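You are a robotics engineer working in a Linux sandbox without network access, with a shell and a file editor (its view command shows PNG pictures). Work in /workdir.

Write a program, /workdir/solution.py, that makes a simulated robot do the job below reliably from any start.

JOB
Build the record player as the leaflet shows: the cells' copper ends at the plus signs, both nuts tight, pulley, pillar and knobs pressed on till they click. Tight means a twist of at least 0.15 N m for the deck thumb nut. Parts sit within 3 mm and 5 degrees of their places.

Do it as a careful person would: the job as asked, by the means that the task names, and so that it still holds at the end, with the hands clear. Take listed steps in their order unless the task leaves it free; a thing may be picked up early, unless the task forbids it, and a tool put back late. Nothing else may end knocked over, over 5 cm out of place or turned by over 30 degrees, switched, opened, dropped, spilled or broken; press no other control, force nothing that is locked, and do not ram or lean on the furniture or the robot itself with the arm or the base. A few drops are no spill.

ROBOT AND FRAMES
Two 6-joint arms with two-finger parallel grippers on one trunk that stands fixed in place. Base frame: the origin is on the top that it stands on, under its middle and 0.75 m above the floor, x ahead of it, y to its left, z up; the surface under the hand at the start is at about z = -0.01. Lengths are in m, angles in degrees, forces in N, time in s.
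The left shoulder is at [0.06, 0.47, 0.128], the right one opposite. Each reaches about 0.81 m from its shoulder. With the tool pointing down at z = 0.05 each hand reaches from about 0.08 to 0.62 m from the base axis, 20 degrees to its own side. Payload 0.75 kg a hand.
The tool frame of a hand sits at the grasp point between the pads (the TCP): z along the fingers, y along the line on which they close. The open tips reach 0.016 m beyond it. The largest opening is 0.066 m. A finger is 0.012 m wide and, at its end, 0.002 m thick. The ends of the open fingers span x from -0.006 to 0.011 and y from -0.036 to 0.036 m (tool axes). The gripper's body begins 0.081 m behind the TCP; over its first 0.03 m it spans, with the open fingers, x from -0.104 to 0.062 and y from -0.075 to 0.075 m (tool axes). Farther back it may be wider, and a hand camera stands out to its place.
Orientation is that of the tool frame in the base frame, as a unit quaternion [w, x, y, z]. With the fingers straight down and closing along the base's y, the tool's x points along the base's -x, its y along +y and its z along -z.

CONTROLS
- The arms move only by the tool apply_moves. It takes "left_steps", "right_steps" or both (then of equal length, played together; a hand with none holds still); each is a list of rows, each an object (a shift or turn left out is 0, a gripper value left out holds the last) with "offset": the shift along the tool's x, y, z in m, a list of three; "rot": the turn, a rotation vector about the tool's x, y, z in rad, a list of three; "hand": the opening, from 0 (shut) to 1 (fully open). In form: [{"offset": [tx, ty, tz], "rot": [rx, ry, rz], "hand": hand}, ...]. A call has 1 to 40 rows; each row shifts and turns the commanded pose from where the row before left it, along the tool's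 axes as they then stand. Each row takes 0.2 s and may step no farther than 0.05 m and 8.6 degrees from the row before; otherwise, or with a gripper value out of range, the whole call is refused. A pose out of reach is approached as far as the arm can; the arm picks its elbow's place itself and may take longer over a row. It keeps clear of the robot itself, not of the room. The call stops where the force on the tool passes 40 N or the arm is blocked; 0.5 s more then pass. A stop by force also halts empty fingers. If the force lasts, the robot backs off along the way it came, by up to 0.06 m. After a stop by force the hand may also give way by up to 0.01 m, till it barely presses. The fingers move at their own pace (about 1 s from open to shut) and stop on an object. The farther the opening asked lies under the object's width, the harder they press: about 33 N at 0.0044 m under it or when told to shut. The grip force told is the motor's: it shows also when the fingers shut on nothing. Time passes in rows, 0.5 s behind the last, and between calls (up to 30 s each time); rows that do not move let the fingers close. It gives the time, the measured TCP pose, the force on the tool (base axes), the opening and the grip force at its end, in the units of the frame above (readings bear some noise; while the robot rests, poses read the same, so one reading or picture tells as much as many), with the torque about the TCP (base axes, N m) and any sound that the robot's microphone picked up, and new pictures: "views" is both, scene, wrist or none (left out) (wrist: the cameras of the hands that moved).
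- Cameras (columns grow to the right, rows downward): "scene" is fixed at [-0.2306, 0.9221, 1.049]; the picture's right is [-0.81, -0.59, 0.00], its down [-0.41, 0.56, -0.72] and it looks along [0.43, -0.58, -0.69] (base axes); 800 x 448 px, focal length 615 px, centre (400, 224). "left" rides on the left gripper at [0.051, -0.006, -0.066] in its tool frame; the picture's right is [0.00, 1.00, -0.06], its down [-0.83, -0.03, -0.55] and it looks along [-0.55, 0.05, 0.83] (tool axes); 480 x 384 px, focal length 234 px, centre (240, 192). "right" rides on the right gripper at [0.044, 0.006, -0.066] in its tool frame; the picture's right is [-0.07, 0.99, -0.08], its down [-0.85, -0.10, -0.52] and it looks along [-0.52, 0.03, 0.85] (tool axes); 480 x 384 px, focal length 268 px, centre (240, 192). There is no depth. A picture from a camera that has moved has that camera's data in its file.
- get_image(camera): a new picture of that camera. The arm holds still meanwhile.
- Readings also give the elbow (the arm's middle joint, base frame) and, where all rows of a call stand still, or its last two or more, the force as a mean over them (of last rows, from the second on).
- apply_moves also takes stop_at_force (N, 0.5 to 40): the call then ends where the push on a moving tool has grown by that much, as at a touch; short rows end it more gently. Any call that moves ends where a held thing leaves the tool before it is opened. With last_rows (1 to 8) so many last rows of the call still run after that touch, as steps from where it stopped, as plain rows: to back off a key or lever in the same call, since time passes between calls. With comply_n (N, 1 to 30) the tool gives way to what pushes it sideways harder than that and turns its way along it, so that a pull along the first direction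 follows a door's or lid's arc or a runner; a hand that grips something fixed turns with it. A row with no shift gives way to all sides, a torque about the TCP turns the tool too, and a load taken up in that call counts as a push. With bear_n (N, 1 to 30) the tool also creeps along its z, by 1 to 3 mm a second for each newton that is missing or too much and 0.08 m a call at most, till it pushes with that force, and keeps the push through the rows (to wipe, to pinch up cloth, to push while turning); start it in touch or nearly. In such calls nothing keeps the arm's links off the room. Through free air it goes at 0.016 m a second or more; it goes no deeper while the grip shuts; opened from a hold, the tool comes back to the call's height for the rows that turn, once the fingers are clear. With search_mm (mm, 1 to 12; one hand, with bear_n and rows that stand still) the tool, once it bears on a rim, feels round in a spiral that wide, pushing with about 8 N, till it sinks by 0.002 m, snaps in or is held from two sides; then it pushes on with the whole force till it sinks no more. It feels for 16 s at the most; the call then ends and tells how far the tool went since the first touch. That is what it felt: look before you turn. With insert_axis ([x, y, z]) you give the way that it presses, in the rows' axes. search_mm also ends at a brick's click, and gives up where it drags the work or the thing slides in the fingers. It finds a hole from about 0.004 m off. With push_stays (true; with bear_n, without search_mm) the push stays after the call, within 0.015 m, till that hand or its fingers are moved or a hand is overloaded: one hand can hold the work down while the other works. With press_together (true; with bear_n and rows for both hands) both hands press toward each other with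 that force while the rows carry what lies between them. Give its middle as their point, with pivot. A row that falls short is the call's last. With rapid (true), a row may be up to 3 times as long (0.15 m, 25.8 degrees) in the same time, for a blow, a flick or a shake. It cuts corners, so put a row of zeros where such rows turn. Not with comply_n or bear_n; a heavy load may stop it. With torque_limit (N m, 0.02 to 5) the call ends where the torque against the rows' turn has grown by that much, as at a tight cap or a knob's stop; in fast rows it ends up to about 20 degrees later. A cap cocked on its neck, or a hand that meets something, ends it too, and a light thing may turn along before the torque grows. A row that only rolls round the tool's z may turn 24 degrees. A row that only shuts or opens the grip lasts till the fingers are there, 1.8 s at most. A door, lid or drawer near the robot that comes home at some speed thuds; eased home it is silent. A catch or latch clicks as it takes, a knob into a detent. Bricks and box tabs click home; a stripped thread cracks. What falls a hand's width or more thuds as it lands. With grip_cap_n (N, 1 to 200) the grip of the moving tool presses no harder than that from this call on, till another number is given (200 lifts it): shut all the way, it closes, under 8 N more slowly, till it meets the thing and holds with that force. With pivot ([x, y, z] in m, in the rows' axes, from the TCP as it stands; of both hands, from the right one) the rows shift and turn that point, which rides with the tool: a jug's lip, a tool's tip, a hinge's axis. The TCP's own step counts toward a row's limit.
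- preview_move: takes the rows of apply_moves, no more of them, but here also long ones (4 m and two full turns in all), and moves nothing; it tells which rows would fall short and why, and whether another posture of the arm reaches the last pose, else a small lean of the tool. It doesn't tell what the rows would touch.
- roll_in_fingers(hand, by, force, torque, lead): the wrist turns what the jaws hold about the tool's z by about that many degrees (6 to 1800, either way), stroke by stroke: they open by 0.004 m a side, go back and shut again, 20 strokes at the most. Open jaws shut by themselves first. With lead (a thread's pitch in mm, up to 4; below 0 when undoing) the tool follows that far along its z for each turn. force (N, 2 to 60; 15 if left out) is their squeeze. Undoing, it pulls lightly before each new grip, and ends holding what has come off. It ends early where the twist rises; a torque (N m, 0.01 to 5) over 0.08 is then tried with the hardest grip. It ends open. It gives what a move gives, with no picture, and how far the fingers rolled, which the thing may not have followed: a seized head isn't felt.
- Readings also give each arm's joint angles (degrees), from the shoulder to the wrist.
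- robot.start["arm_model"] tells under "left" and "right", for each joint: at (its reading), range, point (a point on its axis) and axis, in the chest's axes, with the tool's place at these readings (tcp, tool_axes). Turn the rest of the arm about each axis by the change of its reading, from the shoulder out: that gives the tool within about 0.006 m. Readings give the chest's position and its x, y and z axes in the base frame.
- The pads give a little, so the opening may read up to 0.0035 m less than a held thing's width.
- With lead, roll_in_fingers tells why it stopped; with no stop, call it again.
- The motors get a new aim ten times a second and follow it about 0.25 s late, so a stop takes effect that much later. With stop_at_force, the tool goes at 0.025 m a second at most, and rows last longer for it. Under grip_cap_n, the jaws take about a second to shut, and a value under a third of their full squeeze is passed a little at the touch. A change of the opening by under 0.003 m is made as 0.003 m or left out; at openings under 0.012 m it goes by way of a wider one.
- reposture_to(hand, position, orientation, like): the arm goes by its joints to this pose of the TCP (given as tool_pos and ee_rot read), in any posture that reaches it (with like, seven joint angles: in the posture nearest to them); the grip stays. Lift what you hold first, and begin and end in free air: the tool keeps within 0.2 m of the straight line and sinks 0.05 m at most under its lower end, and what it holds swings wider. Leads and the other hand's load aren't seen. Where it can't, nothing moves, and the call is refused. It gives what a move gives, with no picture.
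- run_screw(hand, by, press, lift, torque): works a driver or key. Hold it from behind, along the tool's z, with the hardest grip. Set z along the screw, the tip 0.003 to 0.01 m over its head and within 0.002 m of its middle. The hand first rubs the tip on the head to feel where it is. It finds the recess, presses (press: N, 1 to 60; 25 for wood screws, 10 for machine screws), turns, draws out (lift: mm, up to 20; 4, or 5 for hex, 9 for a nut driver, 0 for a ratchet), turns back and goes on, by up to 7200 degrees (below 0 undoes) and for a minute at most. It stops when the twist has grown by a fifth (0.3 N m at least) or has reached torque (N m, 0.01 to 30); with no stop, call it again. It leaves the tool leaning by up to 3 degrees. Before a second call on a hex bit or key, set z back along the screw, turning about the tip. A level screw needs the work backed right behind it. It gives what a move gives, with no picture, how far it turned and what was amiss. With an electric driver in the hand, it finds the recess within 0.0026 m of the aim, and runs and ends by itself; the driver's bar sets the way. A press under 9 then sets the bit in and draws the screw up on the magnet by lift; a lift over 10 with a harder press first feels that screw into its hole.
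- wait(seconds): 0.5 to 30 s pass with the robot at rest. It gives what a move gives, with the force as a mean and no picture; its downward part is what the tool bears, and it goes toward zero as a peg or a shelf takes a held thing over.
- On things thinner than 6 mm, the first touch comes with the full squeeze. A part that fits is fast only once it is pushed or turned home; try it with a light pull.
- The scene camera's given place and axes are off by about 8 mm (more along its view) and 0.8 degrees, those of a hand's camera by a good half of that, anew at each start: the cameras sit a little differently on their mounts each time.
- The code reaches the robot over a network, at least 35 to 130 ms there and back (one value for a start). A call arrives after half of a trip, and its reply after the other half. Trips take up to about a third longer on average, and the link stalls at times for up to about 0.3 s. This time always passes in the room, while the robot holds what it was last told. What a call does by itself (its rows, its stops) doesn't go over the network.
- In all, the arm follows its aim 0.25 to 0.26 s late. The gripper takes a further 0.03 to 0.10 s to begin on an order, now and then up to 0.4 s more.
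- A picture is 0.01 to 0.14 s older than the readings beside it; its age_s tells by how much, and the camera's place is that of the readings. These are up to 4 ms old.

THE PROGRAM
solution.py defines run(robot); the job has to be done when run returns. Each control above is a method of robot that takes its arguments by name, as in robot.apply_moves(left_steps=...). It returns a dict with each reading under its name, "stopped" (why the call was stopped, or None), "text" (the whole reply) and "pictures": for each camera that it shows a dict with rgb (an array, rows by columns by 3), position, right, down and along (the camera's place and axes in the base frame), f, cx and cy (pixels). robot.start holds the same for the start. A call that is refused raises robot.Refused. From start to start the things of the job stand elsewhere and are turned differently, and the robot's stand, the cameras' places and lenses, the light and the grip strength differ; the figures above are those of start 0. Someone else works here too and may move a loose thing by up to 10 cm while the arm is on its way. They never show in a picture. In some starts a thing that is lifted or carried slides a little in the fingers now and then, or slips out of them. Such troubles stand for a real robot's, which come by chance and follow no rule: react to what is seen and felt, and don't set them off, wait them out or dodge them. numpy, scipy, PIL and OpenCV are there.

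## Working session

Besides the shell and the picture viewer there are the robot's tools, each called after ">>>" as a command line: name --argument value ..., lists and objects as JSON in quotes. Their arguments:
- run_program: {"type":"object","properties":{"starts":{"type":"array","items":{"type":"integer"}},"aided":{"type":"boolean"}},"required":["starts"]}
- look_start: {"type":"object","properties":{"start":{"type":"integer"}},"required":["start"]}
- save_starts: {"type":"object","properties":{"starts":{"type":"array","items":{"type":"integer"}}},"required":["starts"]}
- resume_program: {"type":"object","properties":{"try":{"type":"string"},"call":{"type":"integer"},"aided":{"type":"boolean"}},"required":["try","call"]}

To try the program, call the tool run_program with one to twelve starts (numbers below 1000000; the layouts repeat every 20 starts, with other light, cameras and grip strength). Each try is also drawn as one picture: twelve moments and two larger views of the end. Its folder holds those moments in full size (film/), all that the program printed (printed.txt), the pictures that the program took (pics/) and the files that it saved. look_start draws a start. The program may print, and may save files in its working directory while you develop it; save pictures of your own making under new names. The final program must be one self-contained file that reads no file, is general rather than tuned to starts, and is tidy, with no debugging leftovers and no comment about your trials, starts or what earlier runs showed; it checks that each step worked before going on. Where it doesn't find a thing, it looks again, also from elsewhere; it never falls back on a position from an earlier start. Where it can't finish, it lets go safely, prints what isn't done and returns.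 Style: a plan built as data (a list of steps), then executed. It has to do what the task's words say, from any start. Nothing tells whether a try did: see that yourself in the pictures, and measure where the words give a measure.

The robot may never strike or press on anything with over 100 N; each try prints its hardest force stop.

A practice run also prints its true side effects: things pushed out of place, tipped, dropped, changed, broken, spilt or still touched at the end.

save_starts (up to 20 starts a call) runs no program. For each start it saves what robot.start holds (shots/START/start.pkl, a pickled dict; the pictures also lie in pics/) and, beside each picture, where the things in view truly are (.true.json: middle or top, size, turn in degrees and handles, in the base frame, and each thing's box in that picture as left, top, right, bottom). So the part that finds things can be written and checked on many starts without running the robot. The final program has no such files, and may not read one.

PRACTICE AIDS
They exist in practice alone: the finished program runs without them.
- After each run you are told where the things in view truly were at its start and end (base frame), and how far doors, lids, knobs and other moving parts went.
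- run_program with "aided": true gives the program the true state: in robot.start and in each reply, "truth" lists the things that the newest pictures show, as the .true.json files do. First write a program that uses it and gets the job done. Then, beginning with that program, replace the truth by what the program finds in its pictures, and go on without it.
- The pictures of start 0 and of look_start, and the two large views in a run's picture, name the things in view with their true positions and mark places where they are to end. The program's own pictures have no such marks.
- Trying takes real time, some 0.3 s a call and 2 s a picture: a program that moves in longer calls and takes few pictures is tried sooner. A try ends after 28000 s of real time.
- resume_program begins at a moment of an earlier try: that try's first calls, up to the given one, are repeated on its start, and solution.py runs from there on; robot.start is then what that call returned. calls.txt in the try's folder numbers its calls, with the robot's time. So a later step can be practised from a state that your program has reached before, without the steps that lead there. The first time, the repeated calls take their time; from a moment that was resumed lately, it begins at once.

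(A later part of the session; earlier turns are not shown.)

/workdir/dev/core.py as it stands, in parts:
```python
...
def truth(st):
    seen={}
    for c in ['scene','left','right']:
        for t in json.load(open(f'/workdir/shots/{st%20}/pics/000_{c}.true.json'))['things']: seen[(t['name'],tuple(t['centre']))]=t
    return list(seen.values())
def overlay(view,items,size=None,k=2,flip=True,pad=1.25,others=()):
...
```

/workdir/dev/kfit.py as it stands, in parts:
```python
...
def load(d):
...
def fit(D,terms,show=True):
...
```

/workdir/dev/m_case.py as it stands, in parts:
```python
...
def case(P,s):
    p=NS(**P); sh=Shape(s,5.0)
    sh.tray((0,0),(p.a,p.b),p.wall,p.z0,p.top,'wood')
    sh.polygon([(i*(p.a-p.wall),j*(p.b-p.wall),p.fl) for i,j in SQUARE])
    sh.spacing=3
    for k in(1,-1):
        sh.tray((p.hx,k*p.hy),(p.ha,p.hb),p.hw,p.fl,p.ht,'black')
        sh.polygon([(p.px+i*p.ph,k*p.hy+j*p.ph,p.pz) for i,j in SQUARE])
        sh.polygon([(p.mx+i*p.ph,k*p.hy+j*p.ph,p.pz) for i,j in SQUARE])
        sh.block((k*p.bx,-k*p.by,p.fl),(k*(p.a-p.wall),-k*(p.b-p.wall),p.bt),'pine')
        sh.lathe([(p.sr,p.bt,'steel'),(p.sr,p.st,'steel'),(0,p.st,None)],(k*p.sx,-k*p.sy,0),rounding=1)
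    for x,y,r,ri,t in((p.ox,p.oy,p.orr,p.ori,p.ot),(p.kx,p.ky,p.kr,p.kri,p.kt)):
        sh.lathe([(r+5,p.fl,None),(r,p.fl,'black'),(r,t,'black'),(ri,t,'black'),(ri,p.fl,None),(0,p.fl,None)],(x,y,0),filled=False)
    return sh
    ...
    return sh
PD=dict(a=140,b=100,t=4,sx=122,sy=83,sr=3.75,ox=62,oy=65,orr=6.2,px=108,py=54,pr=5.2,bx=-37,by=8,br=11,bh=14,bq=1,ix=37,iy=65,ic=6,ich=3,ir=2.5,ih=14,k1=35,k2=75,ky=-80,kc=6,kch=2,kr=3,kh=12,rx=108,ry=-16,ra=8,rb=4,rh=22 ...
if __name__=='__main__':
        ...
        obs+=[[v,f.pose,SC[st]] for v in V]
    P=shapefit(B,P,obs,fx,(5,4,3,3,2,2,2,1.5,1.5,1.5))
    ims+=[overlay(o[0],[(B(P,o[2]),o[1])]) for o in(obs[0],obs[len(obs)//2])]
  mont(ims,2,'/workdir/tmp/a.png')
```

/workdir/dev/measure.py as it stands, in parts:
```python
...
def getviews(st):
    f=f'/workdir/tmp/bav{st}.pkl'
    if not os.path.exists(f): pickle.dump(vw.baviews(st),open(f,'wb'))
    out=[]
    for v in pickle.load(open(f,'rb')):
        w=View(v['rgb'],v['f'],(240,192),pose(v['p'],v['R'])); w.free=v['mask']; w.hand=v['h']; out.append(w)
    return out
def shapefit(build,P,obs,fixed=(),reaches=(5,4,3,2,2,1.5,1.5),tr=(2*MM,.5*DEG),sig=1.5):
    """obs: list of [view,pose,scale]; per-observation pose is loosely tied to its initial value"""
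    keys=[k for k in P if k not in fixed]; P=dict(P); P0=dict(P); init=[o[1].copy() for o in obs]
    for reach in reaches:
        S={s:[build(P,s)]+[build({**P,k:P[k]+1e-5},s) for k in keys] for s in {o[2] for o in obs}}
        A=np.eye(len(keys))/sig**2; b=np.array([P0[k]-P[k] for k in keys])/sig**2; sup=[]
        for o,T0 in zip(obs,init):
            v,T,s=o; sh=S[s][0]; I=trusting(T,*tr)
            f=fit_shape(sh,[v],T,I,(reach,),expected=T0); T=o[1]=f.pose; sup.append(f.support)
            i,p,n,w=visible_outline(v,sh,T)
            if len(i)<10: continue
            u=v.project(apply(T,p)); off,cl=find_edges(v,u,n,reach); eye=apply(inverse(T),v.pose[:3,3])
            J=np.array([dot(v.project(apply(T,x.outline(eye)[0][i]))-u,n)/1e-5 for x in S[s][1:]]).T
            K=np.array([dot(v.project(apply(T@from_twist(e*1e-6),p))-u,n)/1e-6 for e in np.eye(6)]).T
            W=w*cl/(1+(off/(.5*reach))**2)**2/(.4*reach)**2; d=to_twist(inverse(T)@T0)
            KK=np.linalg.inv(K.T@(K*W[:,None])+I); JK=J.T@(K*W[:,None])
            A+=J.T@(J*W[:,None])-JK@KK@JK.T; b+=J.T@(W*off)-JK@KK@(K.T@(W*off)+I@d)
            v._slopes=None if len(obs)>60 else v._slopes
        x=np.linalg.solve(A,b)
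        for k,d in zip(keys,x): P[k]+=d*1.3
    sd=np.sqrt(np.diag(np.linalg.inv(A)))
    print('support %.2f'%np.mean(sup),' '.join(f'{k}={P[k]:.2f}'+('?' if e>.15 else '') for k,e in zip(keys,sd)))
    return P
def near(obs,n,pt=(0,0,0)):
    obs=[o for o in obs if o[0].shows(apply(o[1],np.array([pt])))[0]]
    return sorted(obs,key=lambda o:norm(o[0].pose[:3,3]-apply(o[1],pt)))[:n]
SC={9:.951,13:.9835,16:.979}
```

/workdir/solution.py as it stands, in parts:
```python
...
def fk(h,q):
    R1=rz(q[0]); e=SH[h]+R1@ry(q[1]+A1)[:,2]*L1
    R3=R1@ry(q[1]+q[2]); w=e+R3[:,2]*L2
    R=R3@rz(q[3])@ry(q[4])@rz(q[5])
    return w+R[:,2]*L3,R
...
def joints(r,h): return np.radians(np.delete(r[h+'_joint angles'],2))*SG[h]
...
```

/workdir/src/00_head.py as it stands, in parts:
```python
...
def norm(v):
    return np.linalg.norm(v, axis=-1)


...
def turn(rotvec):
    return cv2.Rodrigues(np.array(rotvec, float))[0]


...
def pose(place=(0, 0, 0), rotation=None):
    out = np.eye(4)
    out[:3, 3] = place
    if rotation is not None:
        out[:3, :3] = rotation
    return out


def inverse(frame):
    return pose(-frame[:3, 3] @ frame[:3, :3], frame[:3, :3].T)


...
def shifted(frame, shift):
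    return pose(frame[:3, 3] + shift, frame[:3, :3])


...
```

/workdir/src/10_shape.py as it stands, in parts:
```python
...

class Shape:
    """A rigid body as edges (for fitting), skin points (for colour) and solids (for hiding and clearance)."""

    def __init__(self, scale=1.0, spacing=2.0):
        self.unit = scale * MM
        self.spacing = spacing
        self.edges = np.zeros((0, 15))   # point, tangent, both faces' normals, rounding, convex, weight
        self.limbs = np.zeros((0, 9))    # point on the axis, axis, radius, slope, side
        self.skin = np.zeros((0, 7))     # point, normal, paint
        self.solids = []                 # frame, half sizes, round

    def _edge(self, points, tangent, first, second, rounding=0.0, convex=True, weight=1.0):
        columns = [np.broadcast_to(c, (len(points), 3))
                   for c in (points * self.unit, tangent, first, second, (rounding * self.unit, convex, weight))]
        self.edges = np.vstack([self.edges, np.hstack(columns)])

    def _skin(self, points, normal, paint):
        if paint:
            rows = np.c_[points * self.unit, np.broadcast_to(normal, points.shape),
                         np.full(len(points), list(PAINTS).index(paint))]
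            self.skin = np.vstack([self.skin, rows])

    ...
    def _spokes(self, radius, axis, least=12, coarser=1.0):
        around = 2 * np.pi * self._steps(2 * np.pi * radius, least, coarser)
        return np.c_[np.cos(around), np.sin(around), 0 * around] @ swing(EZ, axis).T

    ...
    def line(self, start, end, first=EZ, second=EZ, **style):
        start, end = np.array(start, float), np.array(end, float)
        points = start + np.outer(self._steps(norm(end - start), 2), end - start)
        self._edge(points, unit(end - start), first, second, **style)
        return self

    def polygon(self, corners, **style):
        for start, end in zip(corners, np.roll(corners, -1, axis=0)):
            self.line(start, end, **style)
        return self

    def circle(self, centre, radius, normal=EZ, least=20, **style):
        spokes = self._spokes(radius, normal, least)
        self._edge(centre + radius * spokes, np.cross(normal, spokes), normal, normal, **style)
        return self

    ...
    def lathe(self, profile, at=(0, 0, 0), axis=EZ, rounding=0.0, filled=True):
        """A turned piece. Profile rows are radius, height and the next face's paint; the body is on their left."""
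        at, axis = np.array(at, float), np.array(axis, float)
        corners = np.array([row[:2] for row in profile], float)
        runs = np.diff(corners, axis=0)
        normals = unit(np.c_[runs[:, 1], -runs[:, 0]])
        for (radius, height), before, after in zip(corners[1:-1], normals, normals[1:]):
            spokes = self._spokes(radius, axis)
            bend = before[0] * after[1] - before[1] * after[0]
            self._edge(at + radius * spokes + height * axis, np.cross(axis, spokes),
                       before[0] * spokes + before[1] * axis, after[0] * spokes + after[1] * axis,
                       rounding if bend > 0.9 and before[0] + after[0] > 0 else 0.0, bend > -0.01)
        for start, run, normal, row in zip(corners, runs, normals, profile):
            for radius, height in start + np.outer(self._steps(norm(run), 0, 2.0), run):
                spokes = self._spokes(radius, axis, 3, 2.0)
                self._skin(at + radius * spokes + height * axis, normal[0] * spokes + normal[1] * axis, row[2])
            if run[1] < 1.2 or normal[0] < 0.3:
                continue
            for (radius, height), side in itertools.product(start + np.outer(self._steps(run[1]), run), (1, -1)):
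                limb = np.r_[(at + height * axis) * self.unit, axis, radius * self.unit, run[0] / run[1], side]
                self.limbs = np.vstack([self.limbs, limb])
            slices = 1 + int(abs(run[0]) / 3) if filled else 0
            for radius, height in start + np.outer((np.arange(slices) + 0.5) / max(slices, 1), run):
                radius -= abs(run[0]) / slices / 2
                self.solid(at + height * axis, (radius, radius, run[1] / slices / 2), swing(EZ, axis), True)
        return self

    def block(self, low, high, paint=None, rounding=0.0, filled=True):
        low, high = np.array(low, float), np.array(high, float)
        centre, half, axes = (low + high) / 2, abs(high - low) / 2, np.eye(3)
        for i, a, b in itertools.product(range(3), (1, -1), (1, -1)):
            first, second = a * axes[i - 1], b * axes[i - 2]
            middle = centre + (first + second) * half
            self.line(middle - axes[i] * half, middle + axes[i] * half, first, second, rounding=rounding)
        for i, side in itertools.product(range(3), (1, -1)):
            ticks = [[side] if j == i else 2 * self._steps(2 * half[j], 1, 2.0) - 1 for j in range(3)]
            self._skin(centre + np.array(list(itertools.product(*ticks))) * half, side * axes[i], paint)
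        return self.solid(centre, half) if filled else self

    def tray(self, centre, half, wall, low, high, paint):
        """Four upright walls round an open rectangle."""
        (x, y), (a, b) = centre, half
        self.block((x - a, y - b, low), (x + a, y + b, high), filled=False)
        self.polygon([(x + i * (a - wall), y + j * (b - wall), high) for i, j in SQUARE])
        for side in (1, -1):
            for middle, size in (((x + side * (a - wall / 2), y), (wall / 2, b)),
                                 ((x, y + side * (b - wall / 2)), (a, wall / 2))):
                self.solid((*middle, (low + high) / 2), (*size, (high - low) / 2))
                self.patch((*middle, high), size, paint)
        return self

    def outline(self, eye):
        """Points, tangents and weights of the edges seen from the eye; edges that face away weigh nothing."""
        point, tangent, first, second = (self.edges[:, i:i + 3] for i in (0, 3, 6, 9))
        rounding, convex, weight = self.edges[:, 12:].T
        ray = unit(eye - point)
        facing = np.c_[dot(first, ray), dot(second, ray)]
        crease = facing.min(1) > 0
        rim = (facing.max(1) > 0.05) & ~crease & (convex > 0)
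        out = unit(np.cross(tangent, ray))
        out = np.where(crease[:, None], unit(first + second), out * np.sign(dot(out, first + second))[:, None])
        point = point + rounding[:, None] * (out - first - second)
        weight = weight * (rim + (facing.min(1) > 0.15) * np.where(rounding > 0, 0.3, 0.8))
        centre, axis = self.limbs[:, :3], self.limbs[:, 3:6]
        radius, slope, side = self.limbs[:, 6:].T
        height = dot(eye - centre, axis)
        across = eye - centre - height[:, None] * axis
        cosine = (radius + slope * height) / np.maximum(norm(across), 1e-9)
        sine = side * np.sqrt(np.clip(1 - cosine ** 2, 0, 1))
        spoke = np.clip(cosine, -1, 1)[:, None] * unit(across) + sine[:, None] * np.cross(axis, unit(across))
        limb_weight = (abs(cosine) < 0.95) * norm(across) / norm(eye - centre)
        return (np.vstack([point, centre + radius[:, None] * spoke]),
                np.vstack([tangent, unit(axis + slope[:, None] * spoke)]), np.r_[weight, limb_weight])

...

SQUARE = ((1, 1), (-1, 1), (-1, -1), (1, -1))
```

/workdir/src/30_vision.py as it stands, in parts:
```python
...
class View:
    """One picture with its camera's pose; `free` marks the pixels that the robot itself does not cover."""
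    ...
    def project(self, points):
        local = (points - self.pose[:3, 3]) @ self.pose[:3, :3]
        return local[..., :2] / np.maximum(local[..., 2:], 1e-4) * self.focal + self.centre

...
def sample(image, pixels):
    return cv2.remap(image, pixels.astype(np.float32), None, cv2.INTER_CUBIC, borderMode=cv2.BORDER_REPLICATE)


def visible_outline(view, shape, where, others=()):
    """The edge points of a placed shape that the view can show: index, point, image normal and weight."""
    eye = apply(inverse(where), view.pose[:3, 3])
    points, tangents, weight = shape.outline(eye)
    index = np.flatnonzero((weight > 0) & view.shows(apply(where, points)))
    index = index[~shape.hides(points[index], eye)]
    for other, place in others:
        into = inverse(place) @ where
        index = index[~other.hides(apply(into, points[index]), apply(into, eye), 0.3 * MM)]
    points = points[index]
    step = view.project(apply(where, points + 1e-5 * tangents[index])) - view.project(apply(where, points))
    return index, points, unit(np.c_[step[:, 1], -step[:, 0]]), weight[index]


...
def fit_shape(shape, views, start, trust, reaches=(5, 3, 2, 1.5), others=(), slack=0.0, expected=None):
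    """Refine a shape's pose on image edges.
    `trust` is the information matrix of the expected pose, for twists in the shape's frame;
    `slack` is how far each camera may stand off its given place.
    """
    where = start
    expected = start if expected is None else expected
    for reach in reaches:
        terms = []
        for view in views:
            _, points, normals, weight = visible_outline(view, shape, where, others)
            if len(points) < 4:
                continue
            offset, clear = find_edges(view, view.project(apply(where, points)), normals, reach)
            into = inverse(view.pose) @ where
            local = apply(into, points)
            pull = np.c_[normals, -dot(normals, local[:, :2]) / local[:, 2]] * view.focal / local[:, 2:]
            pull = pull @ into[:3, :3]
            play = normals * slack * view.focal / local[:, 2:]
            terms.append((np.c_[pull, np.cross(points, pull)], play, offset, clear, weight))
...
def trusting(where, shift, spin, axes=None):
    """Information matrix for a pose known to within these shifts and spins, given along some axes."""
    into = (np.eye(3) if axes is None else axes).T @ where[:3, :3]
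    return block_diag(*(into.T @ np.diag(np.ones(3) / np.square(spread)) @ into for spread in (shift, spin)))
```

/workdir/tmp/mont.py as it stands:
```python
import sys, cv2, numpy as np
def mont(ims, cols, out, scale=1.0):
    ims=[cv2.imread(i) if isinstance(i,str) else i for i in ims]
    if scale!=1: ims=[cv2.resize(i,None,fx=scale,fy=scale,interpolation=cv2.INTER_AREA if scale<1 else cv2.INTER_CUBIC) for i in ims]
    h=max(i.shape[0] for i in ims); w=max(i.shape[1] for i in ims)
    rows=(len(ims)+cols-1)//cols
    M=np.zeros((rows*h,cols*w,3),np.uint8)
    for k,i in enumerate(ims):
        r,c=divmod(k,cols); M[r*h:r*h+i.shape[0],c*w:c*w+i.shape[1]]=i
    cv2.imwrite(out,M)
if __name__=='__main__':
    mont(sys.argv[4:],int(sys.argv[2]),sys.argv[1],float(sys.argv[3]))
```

View /workdir/tmp/a.png

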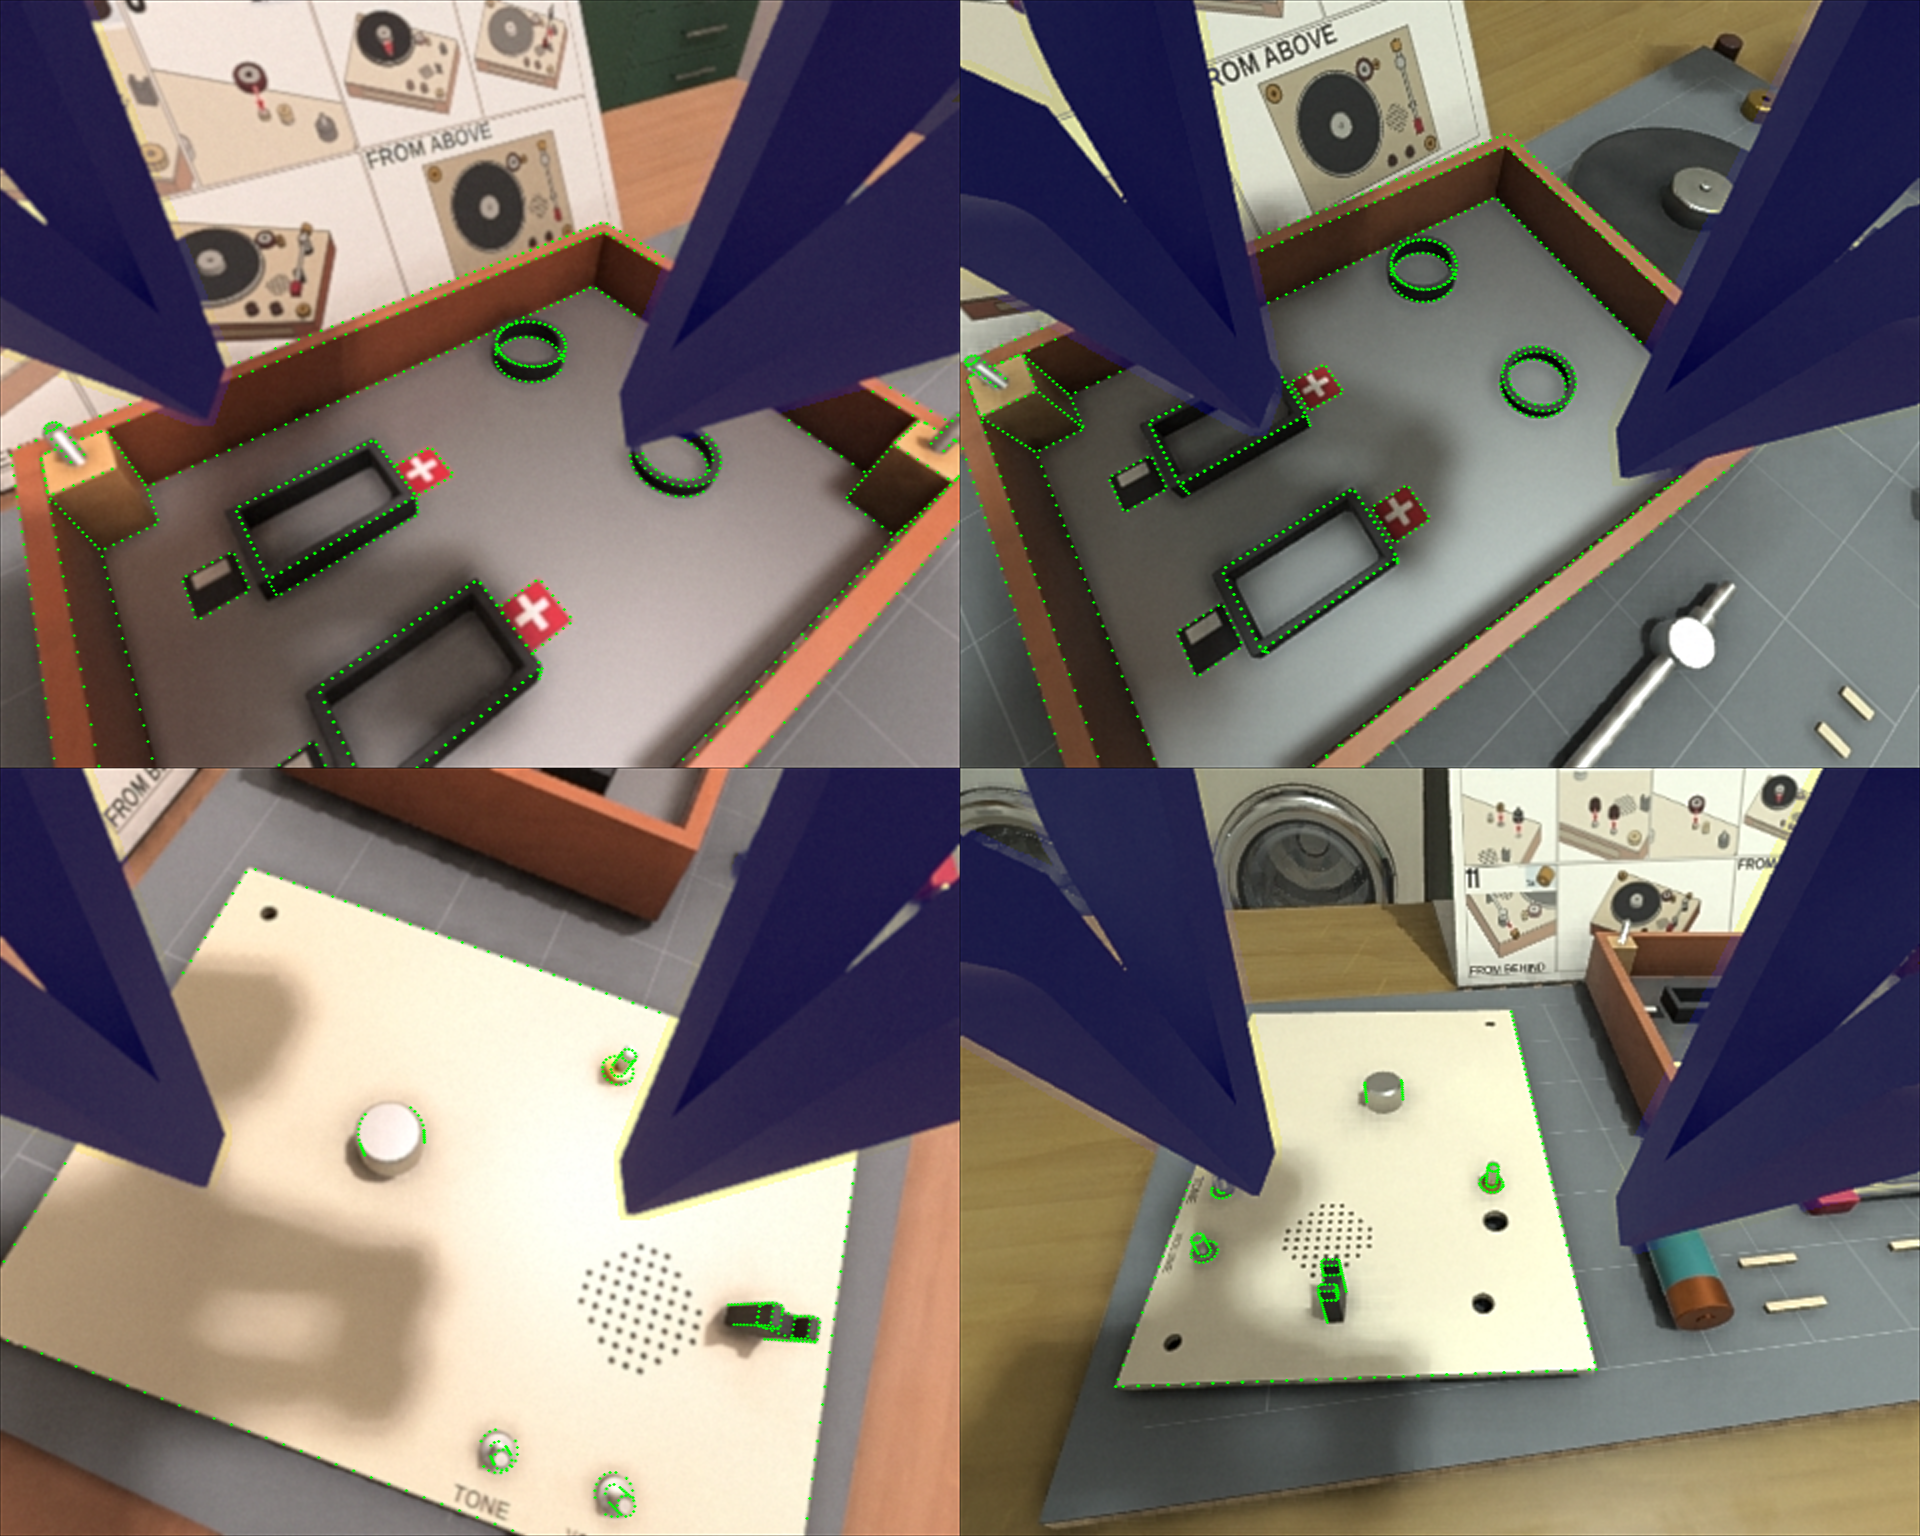

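```bash
cd /workdir; python3 - <<'E'
import re
s=open('src/10_shape.py').read()
s=s.replace('''np.zeros((0, 15))   # point, tangent, both faces' normals, rounding, convex, weight''','''np.zeros((0, 17))   # point, tangent, both faces' normals and widths, rounding, weights''')
a=s.index('    def _edge('); b=s.index('    def _skin(')
s=s[:a]+'''    def _edge(self, points, tangent, first, second, widths=(99, 99), rounding=0.0, rim=1.0, crease=1.0):
        """An edge weighs `rim` where only one of its faces is seen and `crease` where both are."""
        style = np.r_[np.r_[widths, rounding] * self.unit, rim, crease]
        columns = [np.broadcast_to(c, points.shape) for c in (points * self.unit, tangent, first, second)]
        self.edges = np.vstack([self.edges, np.hstack(columns + [np.tile(style, (len(points), 1))])])

'''+s[b:]
a=s.index('        for (radius, height), before, after in zip'); b=s.index('        for start, run, normal, row in zip')
s=s[:a]+'''        for i, ((radius, height), before, after) in enumerate(zip(corners[1:-1], normals, normals[1:])):
            spokes = self._spokes(radius, axis)
            bend = before[0] * after[1] - before[1] * after[0]
            self._edge(at + radius * spokes + height * axis, np.cross(axis, spokes),
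                       before[0] * spokes + before[1] * axis, after[0] * spokes + after[1] * axis,
                       widths=norm(runs[i:i + 2]), rounding=rounding * (bend > 0.9 and before[0] + after[0] > 0),
                       rim=float(bend > 0.01), crease=crease_weight(profile[i][2], profile[i + 1][2]))
'''+s[b:]
s=s.replace('''first, second, rounding=rounding)
''','''first, second, rounding=rounding,
                      widths=(2 * half[i - 2], 2 * half[i - 1]), crease=crease_weight(paint, paint))
''')
s=s.replace('''        self.block((x - a, y - b, low), (x + a, y + b, high), filled=False)
        self.polygon([(x + i * (a - wall), y + j * (b - wall), high) for i, j in SQUARE])
''','''        inner = np.array([(x + i * (a - wall), y + j * (b - wall), 0) for i, j in SQUARE])
        outer = np.array([(x + i * a, y + j * b, 0) for i, j in SQUARE])
        style = dict(widths=(wall, high - low), crease=crease_weight(paint, paint))
        self.polygon(inner + floor * EZ)
        for i, out in enumerate((EX, EY, -EX, -EY)):
            self.line(*outer[[i - 1, i]] + high * EZ, EZ, out, **style)
            self.line(*inner[[i - 1, i]] + high * EZ, EZ, -out, **style)
            self.line(*outer[[i - 1, i]] + low * EZ, -EZ, out, rim=0.5)
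            self.line(outer[i] + low * EZ, outer[i] + high * EZ, out, np.cross(EZ, out), crease=0.0)
''').replace("wall, low, high, paint):","wall, low, floor, high, paint):")
s=s.replace('''def outline(self, eye):
        """Points, tangents and weights of the edges seen from the eye; edges that face away weigh nothing."""''','''def outline(self, eye, resolution):
        """Points, tangents and weights of the edges as seen from the eye.

        Edges that face away weigh nothing, nor do creases within `resolution` (an angle) of the next edge.
        """''')
s=s.replace("rounding, convex, weight = self.edges[:, 12:].T","rounding, as_rim, as_crease = self.edges[:, 14:].T")
s=s.replace(" & ~crease & (convex > 0)"," & ~crease")
s=s.replace("weight = weight * (rim + (facing.min(1) > 0.15) * np.where(rounding > 0, 0.3, 0.8))","""apart = (facing * self.edges[:, 12:14]).min(1) > resolution * norm(eye - point)
        weight = rim * as_rim + apart * as_crease * np.where(rounding > 0, 0.6, 1.0)""")
s=s.replace('''SQUARE = ((1, 1), (-1, 1), (-1, -1), (1, -1))
''','').replace('''class Shape:''','''SQUARE = ((1, 1), (-1, 1), (-1, -1), (1, -1))


def crease_weight(paint, other):
    return 1.0 if paint != other else 0.0 if paint == "black" else 0.4


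class Shape:''').rstrip()+'\n'
open('src/10_shape.py','w').write(s)
s=open('src/30_vision.py').read()
s=s.replace("def visible_outline(view, shape, where, others=()):","def visible_outline(view, shape, where, others=(), reach=2.0):").replace("shape.outline(eye)","shape.outline(eye, (reach + 1.5) / view.focal)").replace("visible_outline(view, shape, where, others)\n","visible_outline(view, shape, where, others, reach)\n")
open('src/30_vision.py','w').write(s)
E
cd dev; sed -i 's/x.outline(eye)/x.outline(eye,.01)/; s/visible_outline(v,sh,T)$/visible_outline(v,sh,T,(),reach)/' measure.py
sed -i 's/p.wall,p.z0,p.top/p.wall,p.z0,p.fl,p.top/; s/p.hw,p.fl,p.ht/p.hw,p.fl,p.fl,p.ht/; s/^PC=.*/PC=dict(a=140,b=100,wall=8,z0=4,top=45,fl=10,hx=-58,hy=36,ha=29.5,hb=17.5,hw=4,ht=22,px=-18,ph=9,pz=10,mx=-102,bx=112,by=72,bt=45,sr=3,st=63,sx=122,sy=82,ox=62,oy=65,orr=18.5,ori=15.5,ot=20,kx=70,ky=-20,kr=17.5,kri=14.5,kt=17)/; s/case,PC,0,(.a.,)/case,PC,0,("a","top")/; s/(5,4,3,3,2,2,2,1.5,1.5,1.5)/(3,2,2,2,1.5,1.5,1.5)/; s/o\[1\])\])/o[1])],k=1.5)/; s/for o in(obs\[0\],obs\[len(obs)\/\/2\])/for o in obs[1:2]/; s/bx=-37,by=8,br=11,bh=14/bx=-35,by=5,br=11,bh=15/; s/ry=-16/ry=-12/; s/k1=35,k2=75/k1=36,k2=76/;s/sy=83/sy=82/' m_case.py; python3 m_case.py
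cat > m_parts.py <<'E'
from measure import *
from types import SimpleNamespace as NS
def S(s): return Shape(s,1.5)
def motor(P,s): p=NS(**P); return S(s).lathe([(0,0,'steel'),(p.r,0,'steel'),(p.r,p.b0,'blue'),(p.r,p.b1,'steel'),(p.r,p.h,'steel'),(p.r2,p.h,'steel'),(p.r2,p.h2,'steel'),(p.r3,p.h2,'steel'),(p.r3,p.h3,'steel'),(0,p.h3,None)],rounding=p.q)
def ring(P,s): p=NS(**P); return S(s).lathe([(0,0,'black'),(p.ri,0,'brass'),(p.r,0,'brass'),(p.r,p.h,'brass'),(p.ri,p.h,'black'),(0,p.h,None)],rounding=p.q)
def idler(P,s): p=NS(**P); return S(s).lathe([(0,0,'red'),(p.r,0,'red'),(p.r,p.h,'red'),(p.r2,p.h,'steel'),(p.ri,p.h,'black'),(0,p.h,None)],rounding=p.q)
def knob(P,s): p=NS(**P); return S(s).lathe([(0,0,'brown'),(p.r,0,'brown'),(p.r,p.h,'brown'),(0,p.h,None)],rounding=p.q)
def pillar(P,s): p=NS(**P); return S(s).lathe([(0,0,'steel'),(p.r0,0,'steel'),(p.r0,p.h0,'dark'),(p.r,p.h0,'dark'),(p.r,p.h,'dark'),(p.r2,p.h,'steel'),(p.r2,p.h2,'steel'),(0,p.h2,None)],rounding=p.q)
def speaker(P,s): p=NS(**P); return S(s).lathe([(0,0,'dark'),(14,0,'dark'),(14,10,'dark'),(p.r-2,p.h0,'steel'),(p.r,p.h0,'steel'),(p.r,p.h,'steel'),(p.r2,p.h,'dark'),(0,p.h,None)],rounding=p.q)
def platter(P,s): p=NS(**P); return Shape(s,3).lathe([(0,0,'steel'),(p.r,0,'steel'),(p.r,p.h,'steel'),(p.r1,p.h,'dark'),(p.r1,p.h1,'dark'),(p.r2,p.h1,'steel'),(p.r2,p.h2,'steel'),(p.r3,p.h2,'steel'),(p.r3,p.h3,'steel'),(0,p.h3,None)],rounding=p.q)
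def cell(P,s): p=NS(**P); return S(s).lathe([(0,-25,'teal'),(p.r,-25,'teal'),(p.r,p.b,'copper'),(p.r,p.h,'copper'),(0,p.h,None)],axis=EX,rounding=p.q)
def cw(P,s): p=NS(**P); return S(s).lathe([(0,-p.h,'black'),(p.ri,-p.h,'brass'),(p.r,-p.h,'brass'),(p.r,p.h,'brass'),(p.ri,p.h,'black'),(0,p.h,None)],axis=EY,rounding=p.q)
def arm(P,s):
    p=NS(**P); sh=S(s).lathe([(0,0,'steel'),(p.r,0,'steel'),(p.r,p.h,'steel'),(0,p.h,None)],rounding=p.q)
    sh.lathe([(p.rt,p.y1,'steel'),(p.rt,-8,None)],(0,0,p.z),EY).lathe([(p.rs,8,'steel'),(p.rs,p.ys,'steel'),(0,p.ys,None)],(0,0,p.zs),EY,rounding=p.q)
    return sh.block((-p.w,p.y0,p.z0),(p.w,p.y1,p.z1),'red',rounding=p.q)
PARTS={'turntable motor':(motor,dict(r=15,b0=8,b1=17,h=25,r2=4.5,h2=43,r3=2.5,h3=52.5,q=.8),(0,0,26.2)),
'deck thumb nut':(ring,dict(r=12.5,h=12,ri=3,q=.8),(0,0,6)),'motor pulley':(ring,dict(r=7,h=12,ri=2.5,q=.8),(0,0,6)),
'idler wheel':(idler,dict(r=16,h=10,r2=11,ri=3.3,q=.8),(0,0,5)),'push-on control cap':(knob,dict(r=11,h=16,q=1),(0,0,8)),
'tone arm pillar':(pillar,dict(r0=5,h0=9,r=11,h=27,r2=3,h2=40,q=.8),(0,0,20)),'small loudspeaker':(speaker,dict(r=26,h0=20,h=28,r2=23,q=.8),(0,0,14)),
'turntable platter':(platter,dict(r=78,h=8,r1=75,h1=9.5,r2=16,h2=22,r3=3,h3=25,q=.8),(0,0,12.5)),
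'baby cell':(cell,dict(r=13,b=9,h=24,q=.8),(0,0,0)),'counterweight':(cw,dict(r=9,h=7,ri=3.3,q=.8),(0,0,0)),
'tone arm':(arm,dict(r=9,h=18,rt=4,z=10,rs=3,ys=26,zs=10,w=8,y0=-122,y1=-98,z0=2,z1=13,q=.8),(0,-48,9))}
if __name__=='__main__':
  W={st:getviews(st) for st in SC}; ims=[]
  for name,(B,P,mid) in PARTS.items():
    obs=[]
    for st in SC:
        for t in truth(st):
            if t['name']!=name or t['tilt']>0: continue
            T=pose(t['centre'],turn(EZ*t['yaw']*DEG))@pose(-np.array(mid)*MM*SC[st]); sh=B(P,SC[st])
            V=[o[0] for o in near([[v,T,0] for v in W[st]],6)]
            if len(V)<3: continue
            f=max((fit_shape(sh,V,shifted(T,(a*MM,b*MM,0)),trusting(T,(.01,.01,.003),(.01,.01,.1)),(5,3,2),slack=.0007) for a in(-5,0,5) for b in(-5,0,5)),key=lambda f:f.support)
            obs+=[[v,f.pose,SC[st]] for v in V]
    obs=near(obs,10); print(name,len(obs),end=' ')
    P=shapefit(B,P,obs,(),(3,2,2,1.5,1.5),tr=(.6*MM,.3*DEG))
    ims+=[overlay(o[0],[(B(P,o[2]),o[1])],240) for o in obs[:2]]
    for V in W.values():
        for v in V: v._slopes=None
  mont(ims,8,'/workdir/tmp/b.png')
E
python3 m_parts.py
```

```text
13 [-2.54 -4.94 -0.77 -2.68  1.03  2.39] 0.6427479074553427
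16 [-2.79  1.82  1.6  -0.28 -0.88 -1.97] 0.6699517218220955
support 0.76 b=100.12 wall=8.12 z0=3.62 fl=9.93 hx=-59.83 hy=36.02 ha=29.62 hb=16.93 hw=3.44 ht=20.32 px=-17.95 ph=8.98 pz=9.57 mx=-102.12 bx=112.23 by=72.24 bt=44.97 sr=2.84 st=61.83 sx=122.14 sy=82.16 ox=61.53 oy=65.91 orr=18.31 ori=15.51 ot=17.72 kx=70.05 ky=-19.85 kr=17.62 kri=14.16 kt=16.17
13 [ 4.04 -3.17  0.93 -2.09 -1.62 -4.37] 0.6234664706386258
16 [-2.51 -1.5   2.22 -0.6   2.38  6.87] 0.6472675898579983
support 0.83 b=100.07 t=0.54 sx=121.74 sy=81.83 sr=3.20 ox=61.42 oy=65.71 orr=6.40 px=107.98 py=54.88 pr=4.84 bx=-34.58 by=4.96 br=11.66 bh=15.72? bq=2.03? ix=37.52 iy=65.77 ic=5.79 ich=4.84? ir=2.85 ih=14.44? k1=36.03 k2=75.99 ky=-80.13 kc=5.88 kch=2.85? kr=2.93 kh=11.78? rx=107.91 ry=-12.19 ra=7.54 rb=3.55 rh=20.80 rg=4.48 rt=28.47
turntable motor 10 support 0.51 r=15.00 b0=8.22? b1=17.82? h=26.36? r2=5.04 h2=42.48? r3=2.16 h3=52.72? q=2.25?
deck thumb nut 10 support 0.84 r=12.35 h=10.42? ri=3.00? q=0.19?
motor pulley 10 support 0.75 r=6.75 h=11.37? ri=2.80? q=-0.33?
idler wheel 10 support 0.68 r=15.97 h=10.46? r2=11.16 ri=2.93 q=1.42?
push-on control cap 10 support 0.88 r=10.37 h=15.20? q=0.76?
tone arm pillar 10 support 0.55 r0=4.45? h0=8.34? r=10.87 h=24.25? r2=2.92 h2=39.35? q=1.08?
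small loudspeaker 6 support 0.65 r=24.20? h0=19.40? h=28.71? r2=23.00? q=0.58?
turntable platter 10 support 0.58 r=77.56? h=8.29? r1=73.59 h1=10.73? r2=16.97 h2=21.57? r3=2.96? h3=24.79? q=-0.53?
baby cell 10 support 0.81 r=12.87 b=9.26 h=24.15 q=0.93?
counterweight 10 support 0.89 r=8.83 h=7.03 ri=3.30? q=0.72?
tone arm 10 support 0.43 r=9.12 h=17.29? rt=3.48 z=10.50? rs=2.51 ys=26.88? zs=10.72? w=7.70 y0=-121.81? y1=-98.42? z0=0.99? z1=13.13? q=0.84?
```

View /workdir/tmp/b.png

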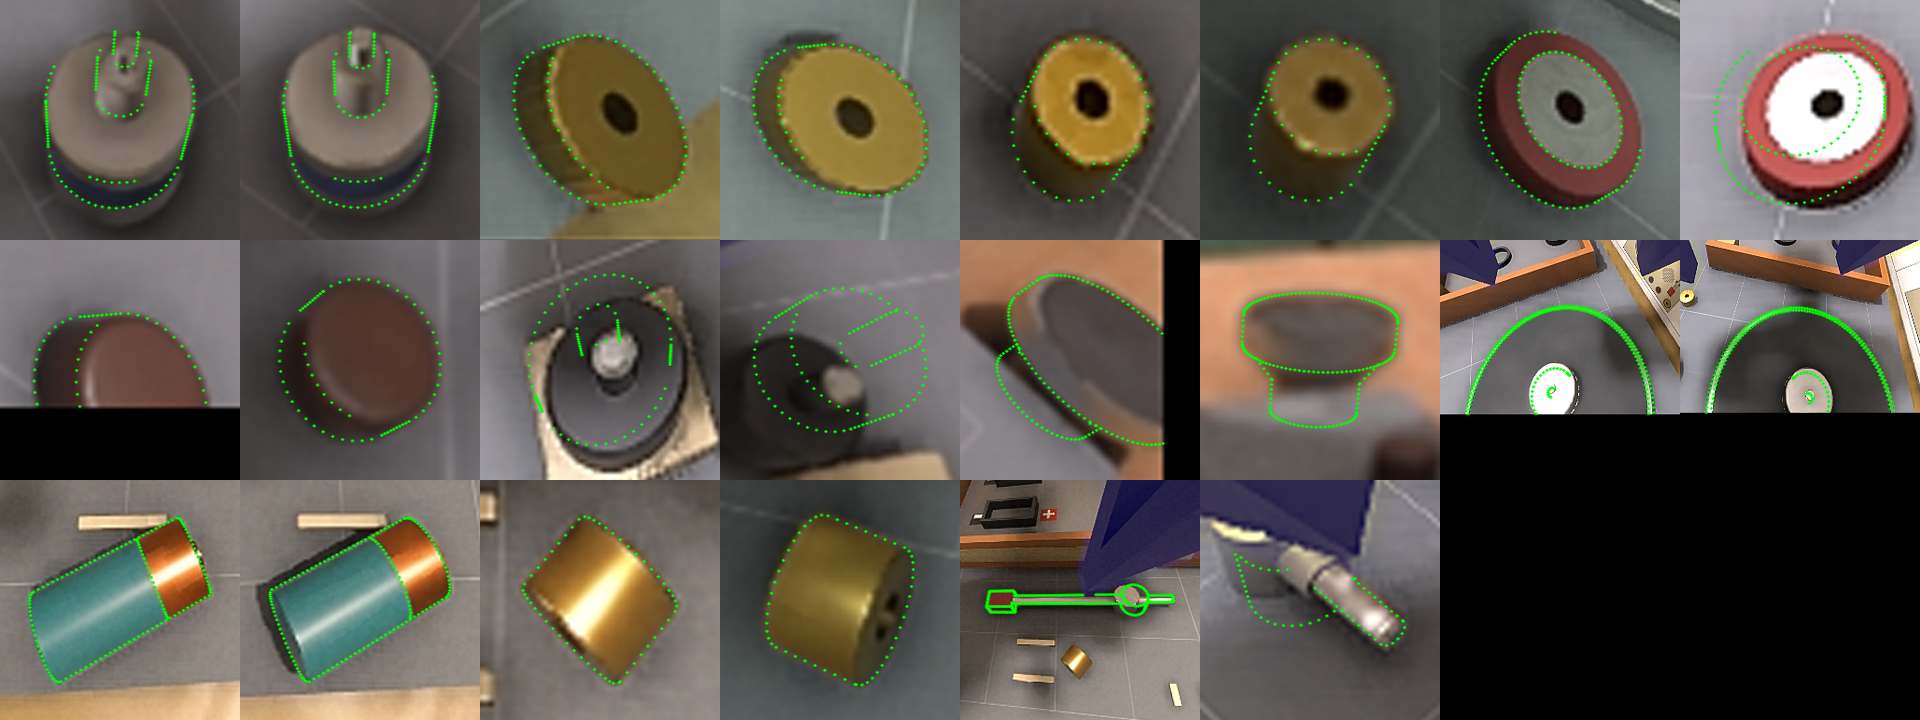

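```bash
cd /workdir
cd dev; cat > m_finger.py <<'E'
import sys; sys.path.insert(0,'/workdir/dev')
import kfit, io, contextlib
from core import *
def fingercams():
  out=[]
  for st in(9,13,16):
    d=f'/workdir/runs/005_start{st}'
    with contextlib.redirect_stdout(io.StringIO()): r,x=kfit.fit(kfit.load(d),['off','cam','flex'],False)
    L=pickle.load(open(d+'/log.pkl','rb'))
    for k,h in enumerate(HANDS):
        c=x[7:].reshape(2,-1)[k][6:12]*np.r_[[.003]*3,[.006]*3]; M=[];I=[]
        for l in L:
            if l[1]!=h: continue
            p=l[2]['pictures'][h]; T=pose(*kfit.fk(h,kfit.joints(l[3],h))); M.append(inverse(T)@pose(p['position'],np.array([p['right'],p['down'],p['along']]).T)); I.append(p['rgb'])
        M=np.mean(M,0); out.append((np.mean(I,0),p['f'],pose(M[:3,3]+c[:3],turn(c[3:])@M[:3,:3])))
  return out
if __name__=='__main__':
  C=fingercams(); pickle.dump(C,open('/workdir/tmp/fc.pkl','wb')); ims=[]
  br=lambda im:(255*(im/255)**.5*1.3).clip(0,255).astype(np.uint8)[...,::-1]
  for im,f,T in C[:1]+C[3:4]:
    v=View(im,f,(240,192),T); ims.append(br(im)[::-1,::-1].copy())
    for y in(.033,-.033):
        x,z=np.meshgrid((np.arange(400)-200)*.2*MM,(np.arange(400)*.2-60)*MM)
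        r=br(sample(im.astype(np.float32),v.project(np.stack([x,x*0+y,z],-1))).clip(0)).copy()
        for a in range(0,400,50):
            for b in range(0,400,50): cv2.circle(r,(a,b),1+2*(a==200 and b==300),(0,255,0),-1)
        ims.append(r)
  mont(ims,3,'/workdir/tmp/a.png')
E
python3 m_finger.py; cd ..; python3 - <<'E'
import cv2,sys,pickle,numpy as np
sys.path.insert(0,'tmp')
from mont import mont
L=pickle.load(open('runs/004_start1/log.pkl','rb'))
br=lambda im:(255*(im/255)**.5*1.2).clip(0,255).astype(np.uint8)
im=lambda l:br(l[2]['pictures'][l[1]]['rgb'][::-1,::-1,::-1])
mont([im(L[i])[70:384,130:350] for i in (1,2,3,4)],4,'tmp/b.png',2)
E
```

```text
(no output)
```

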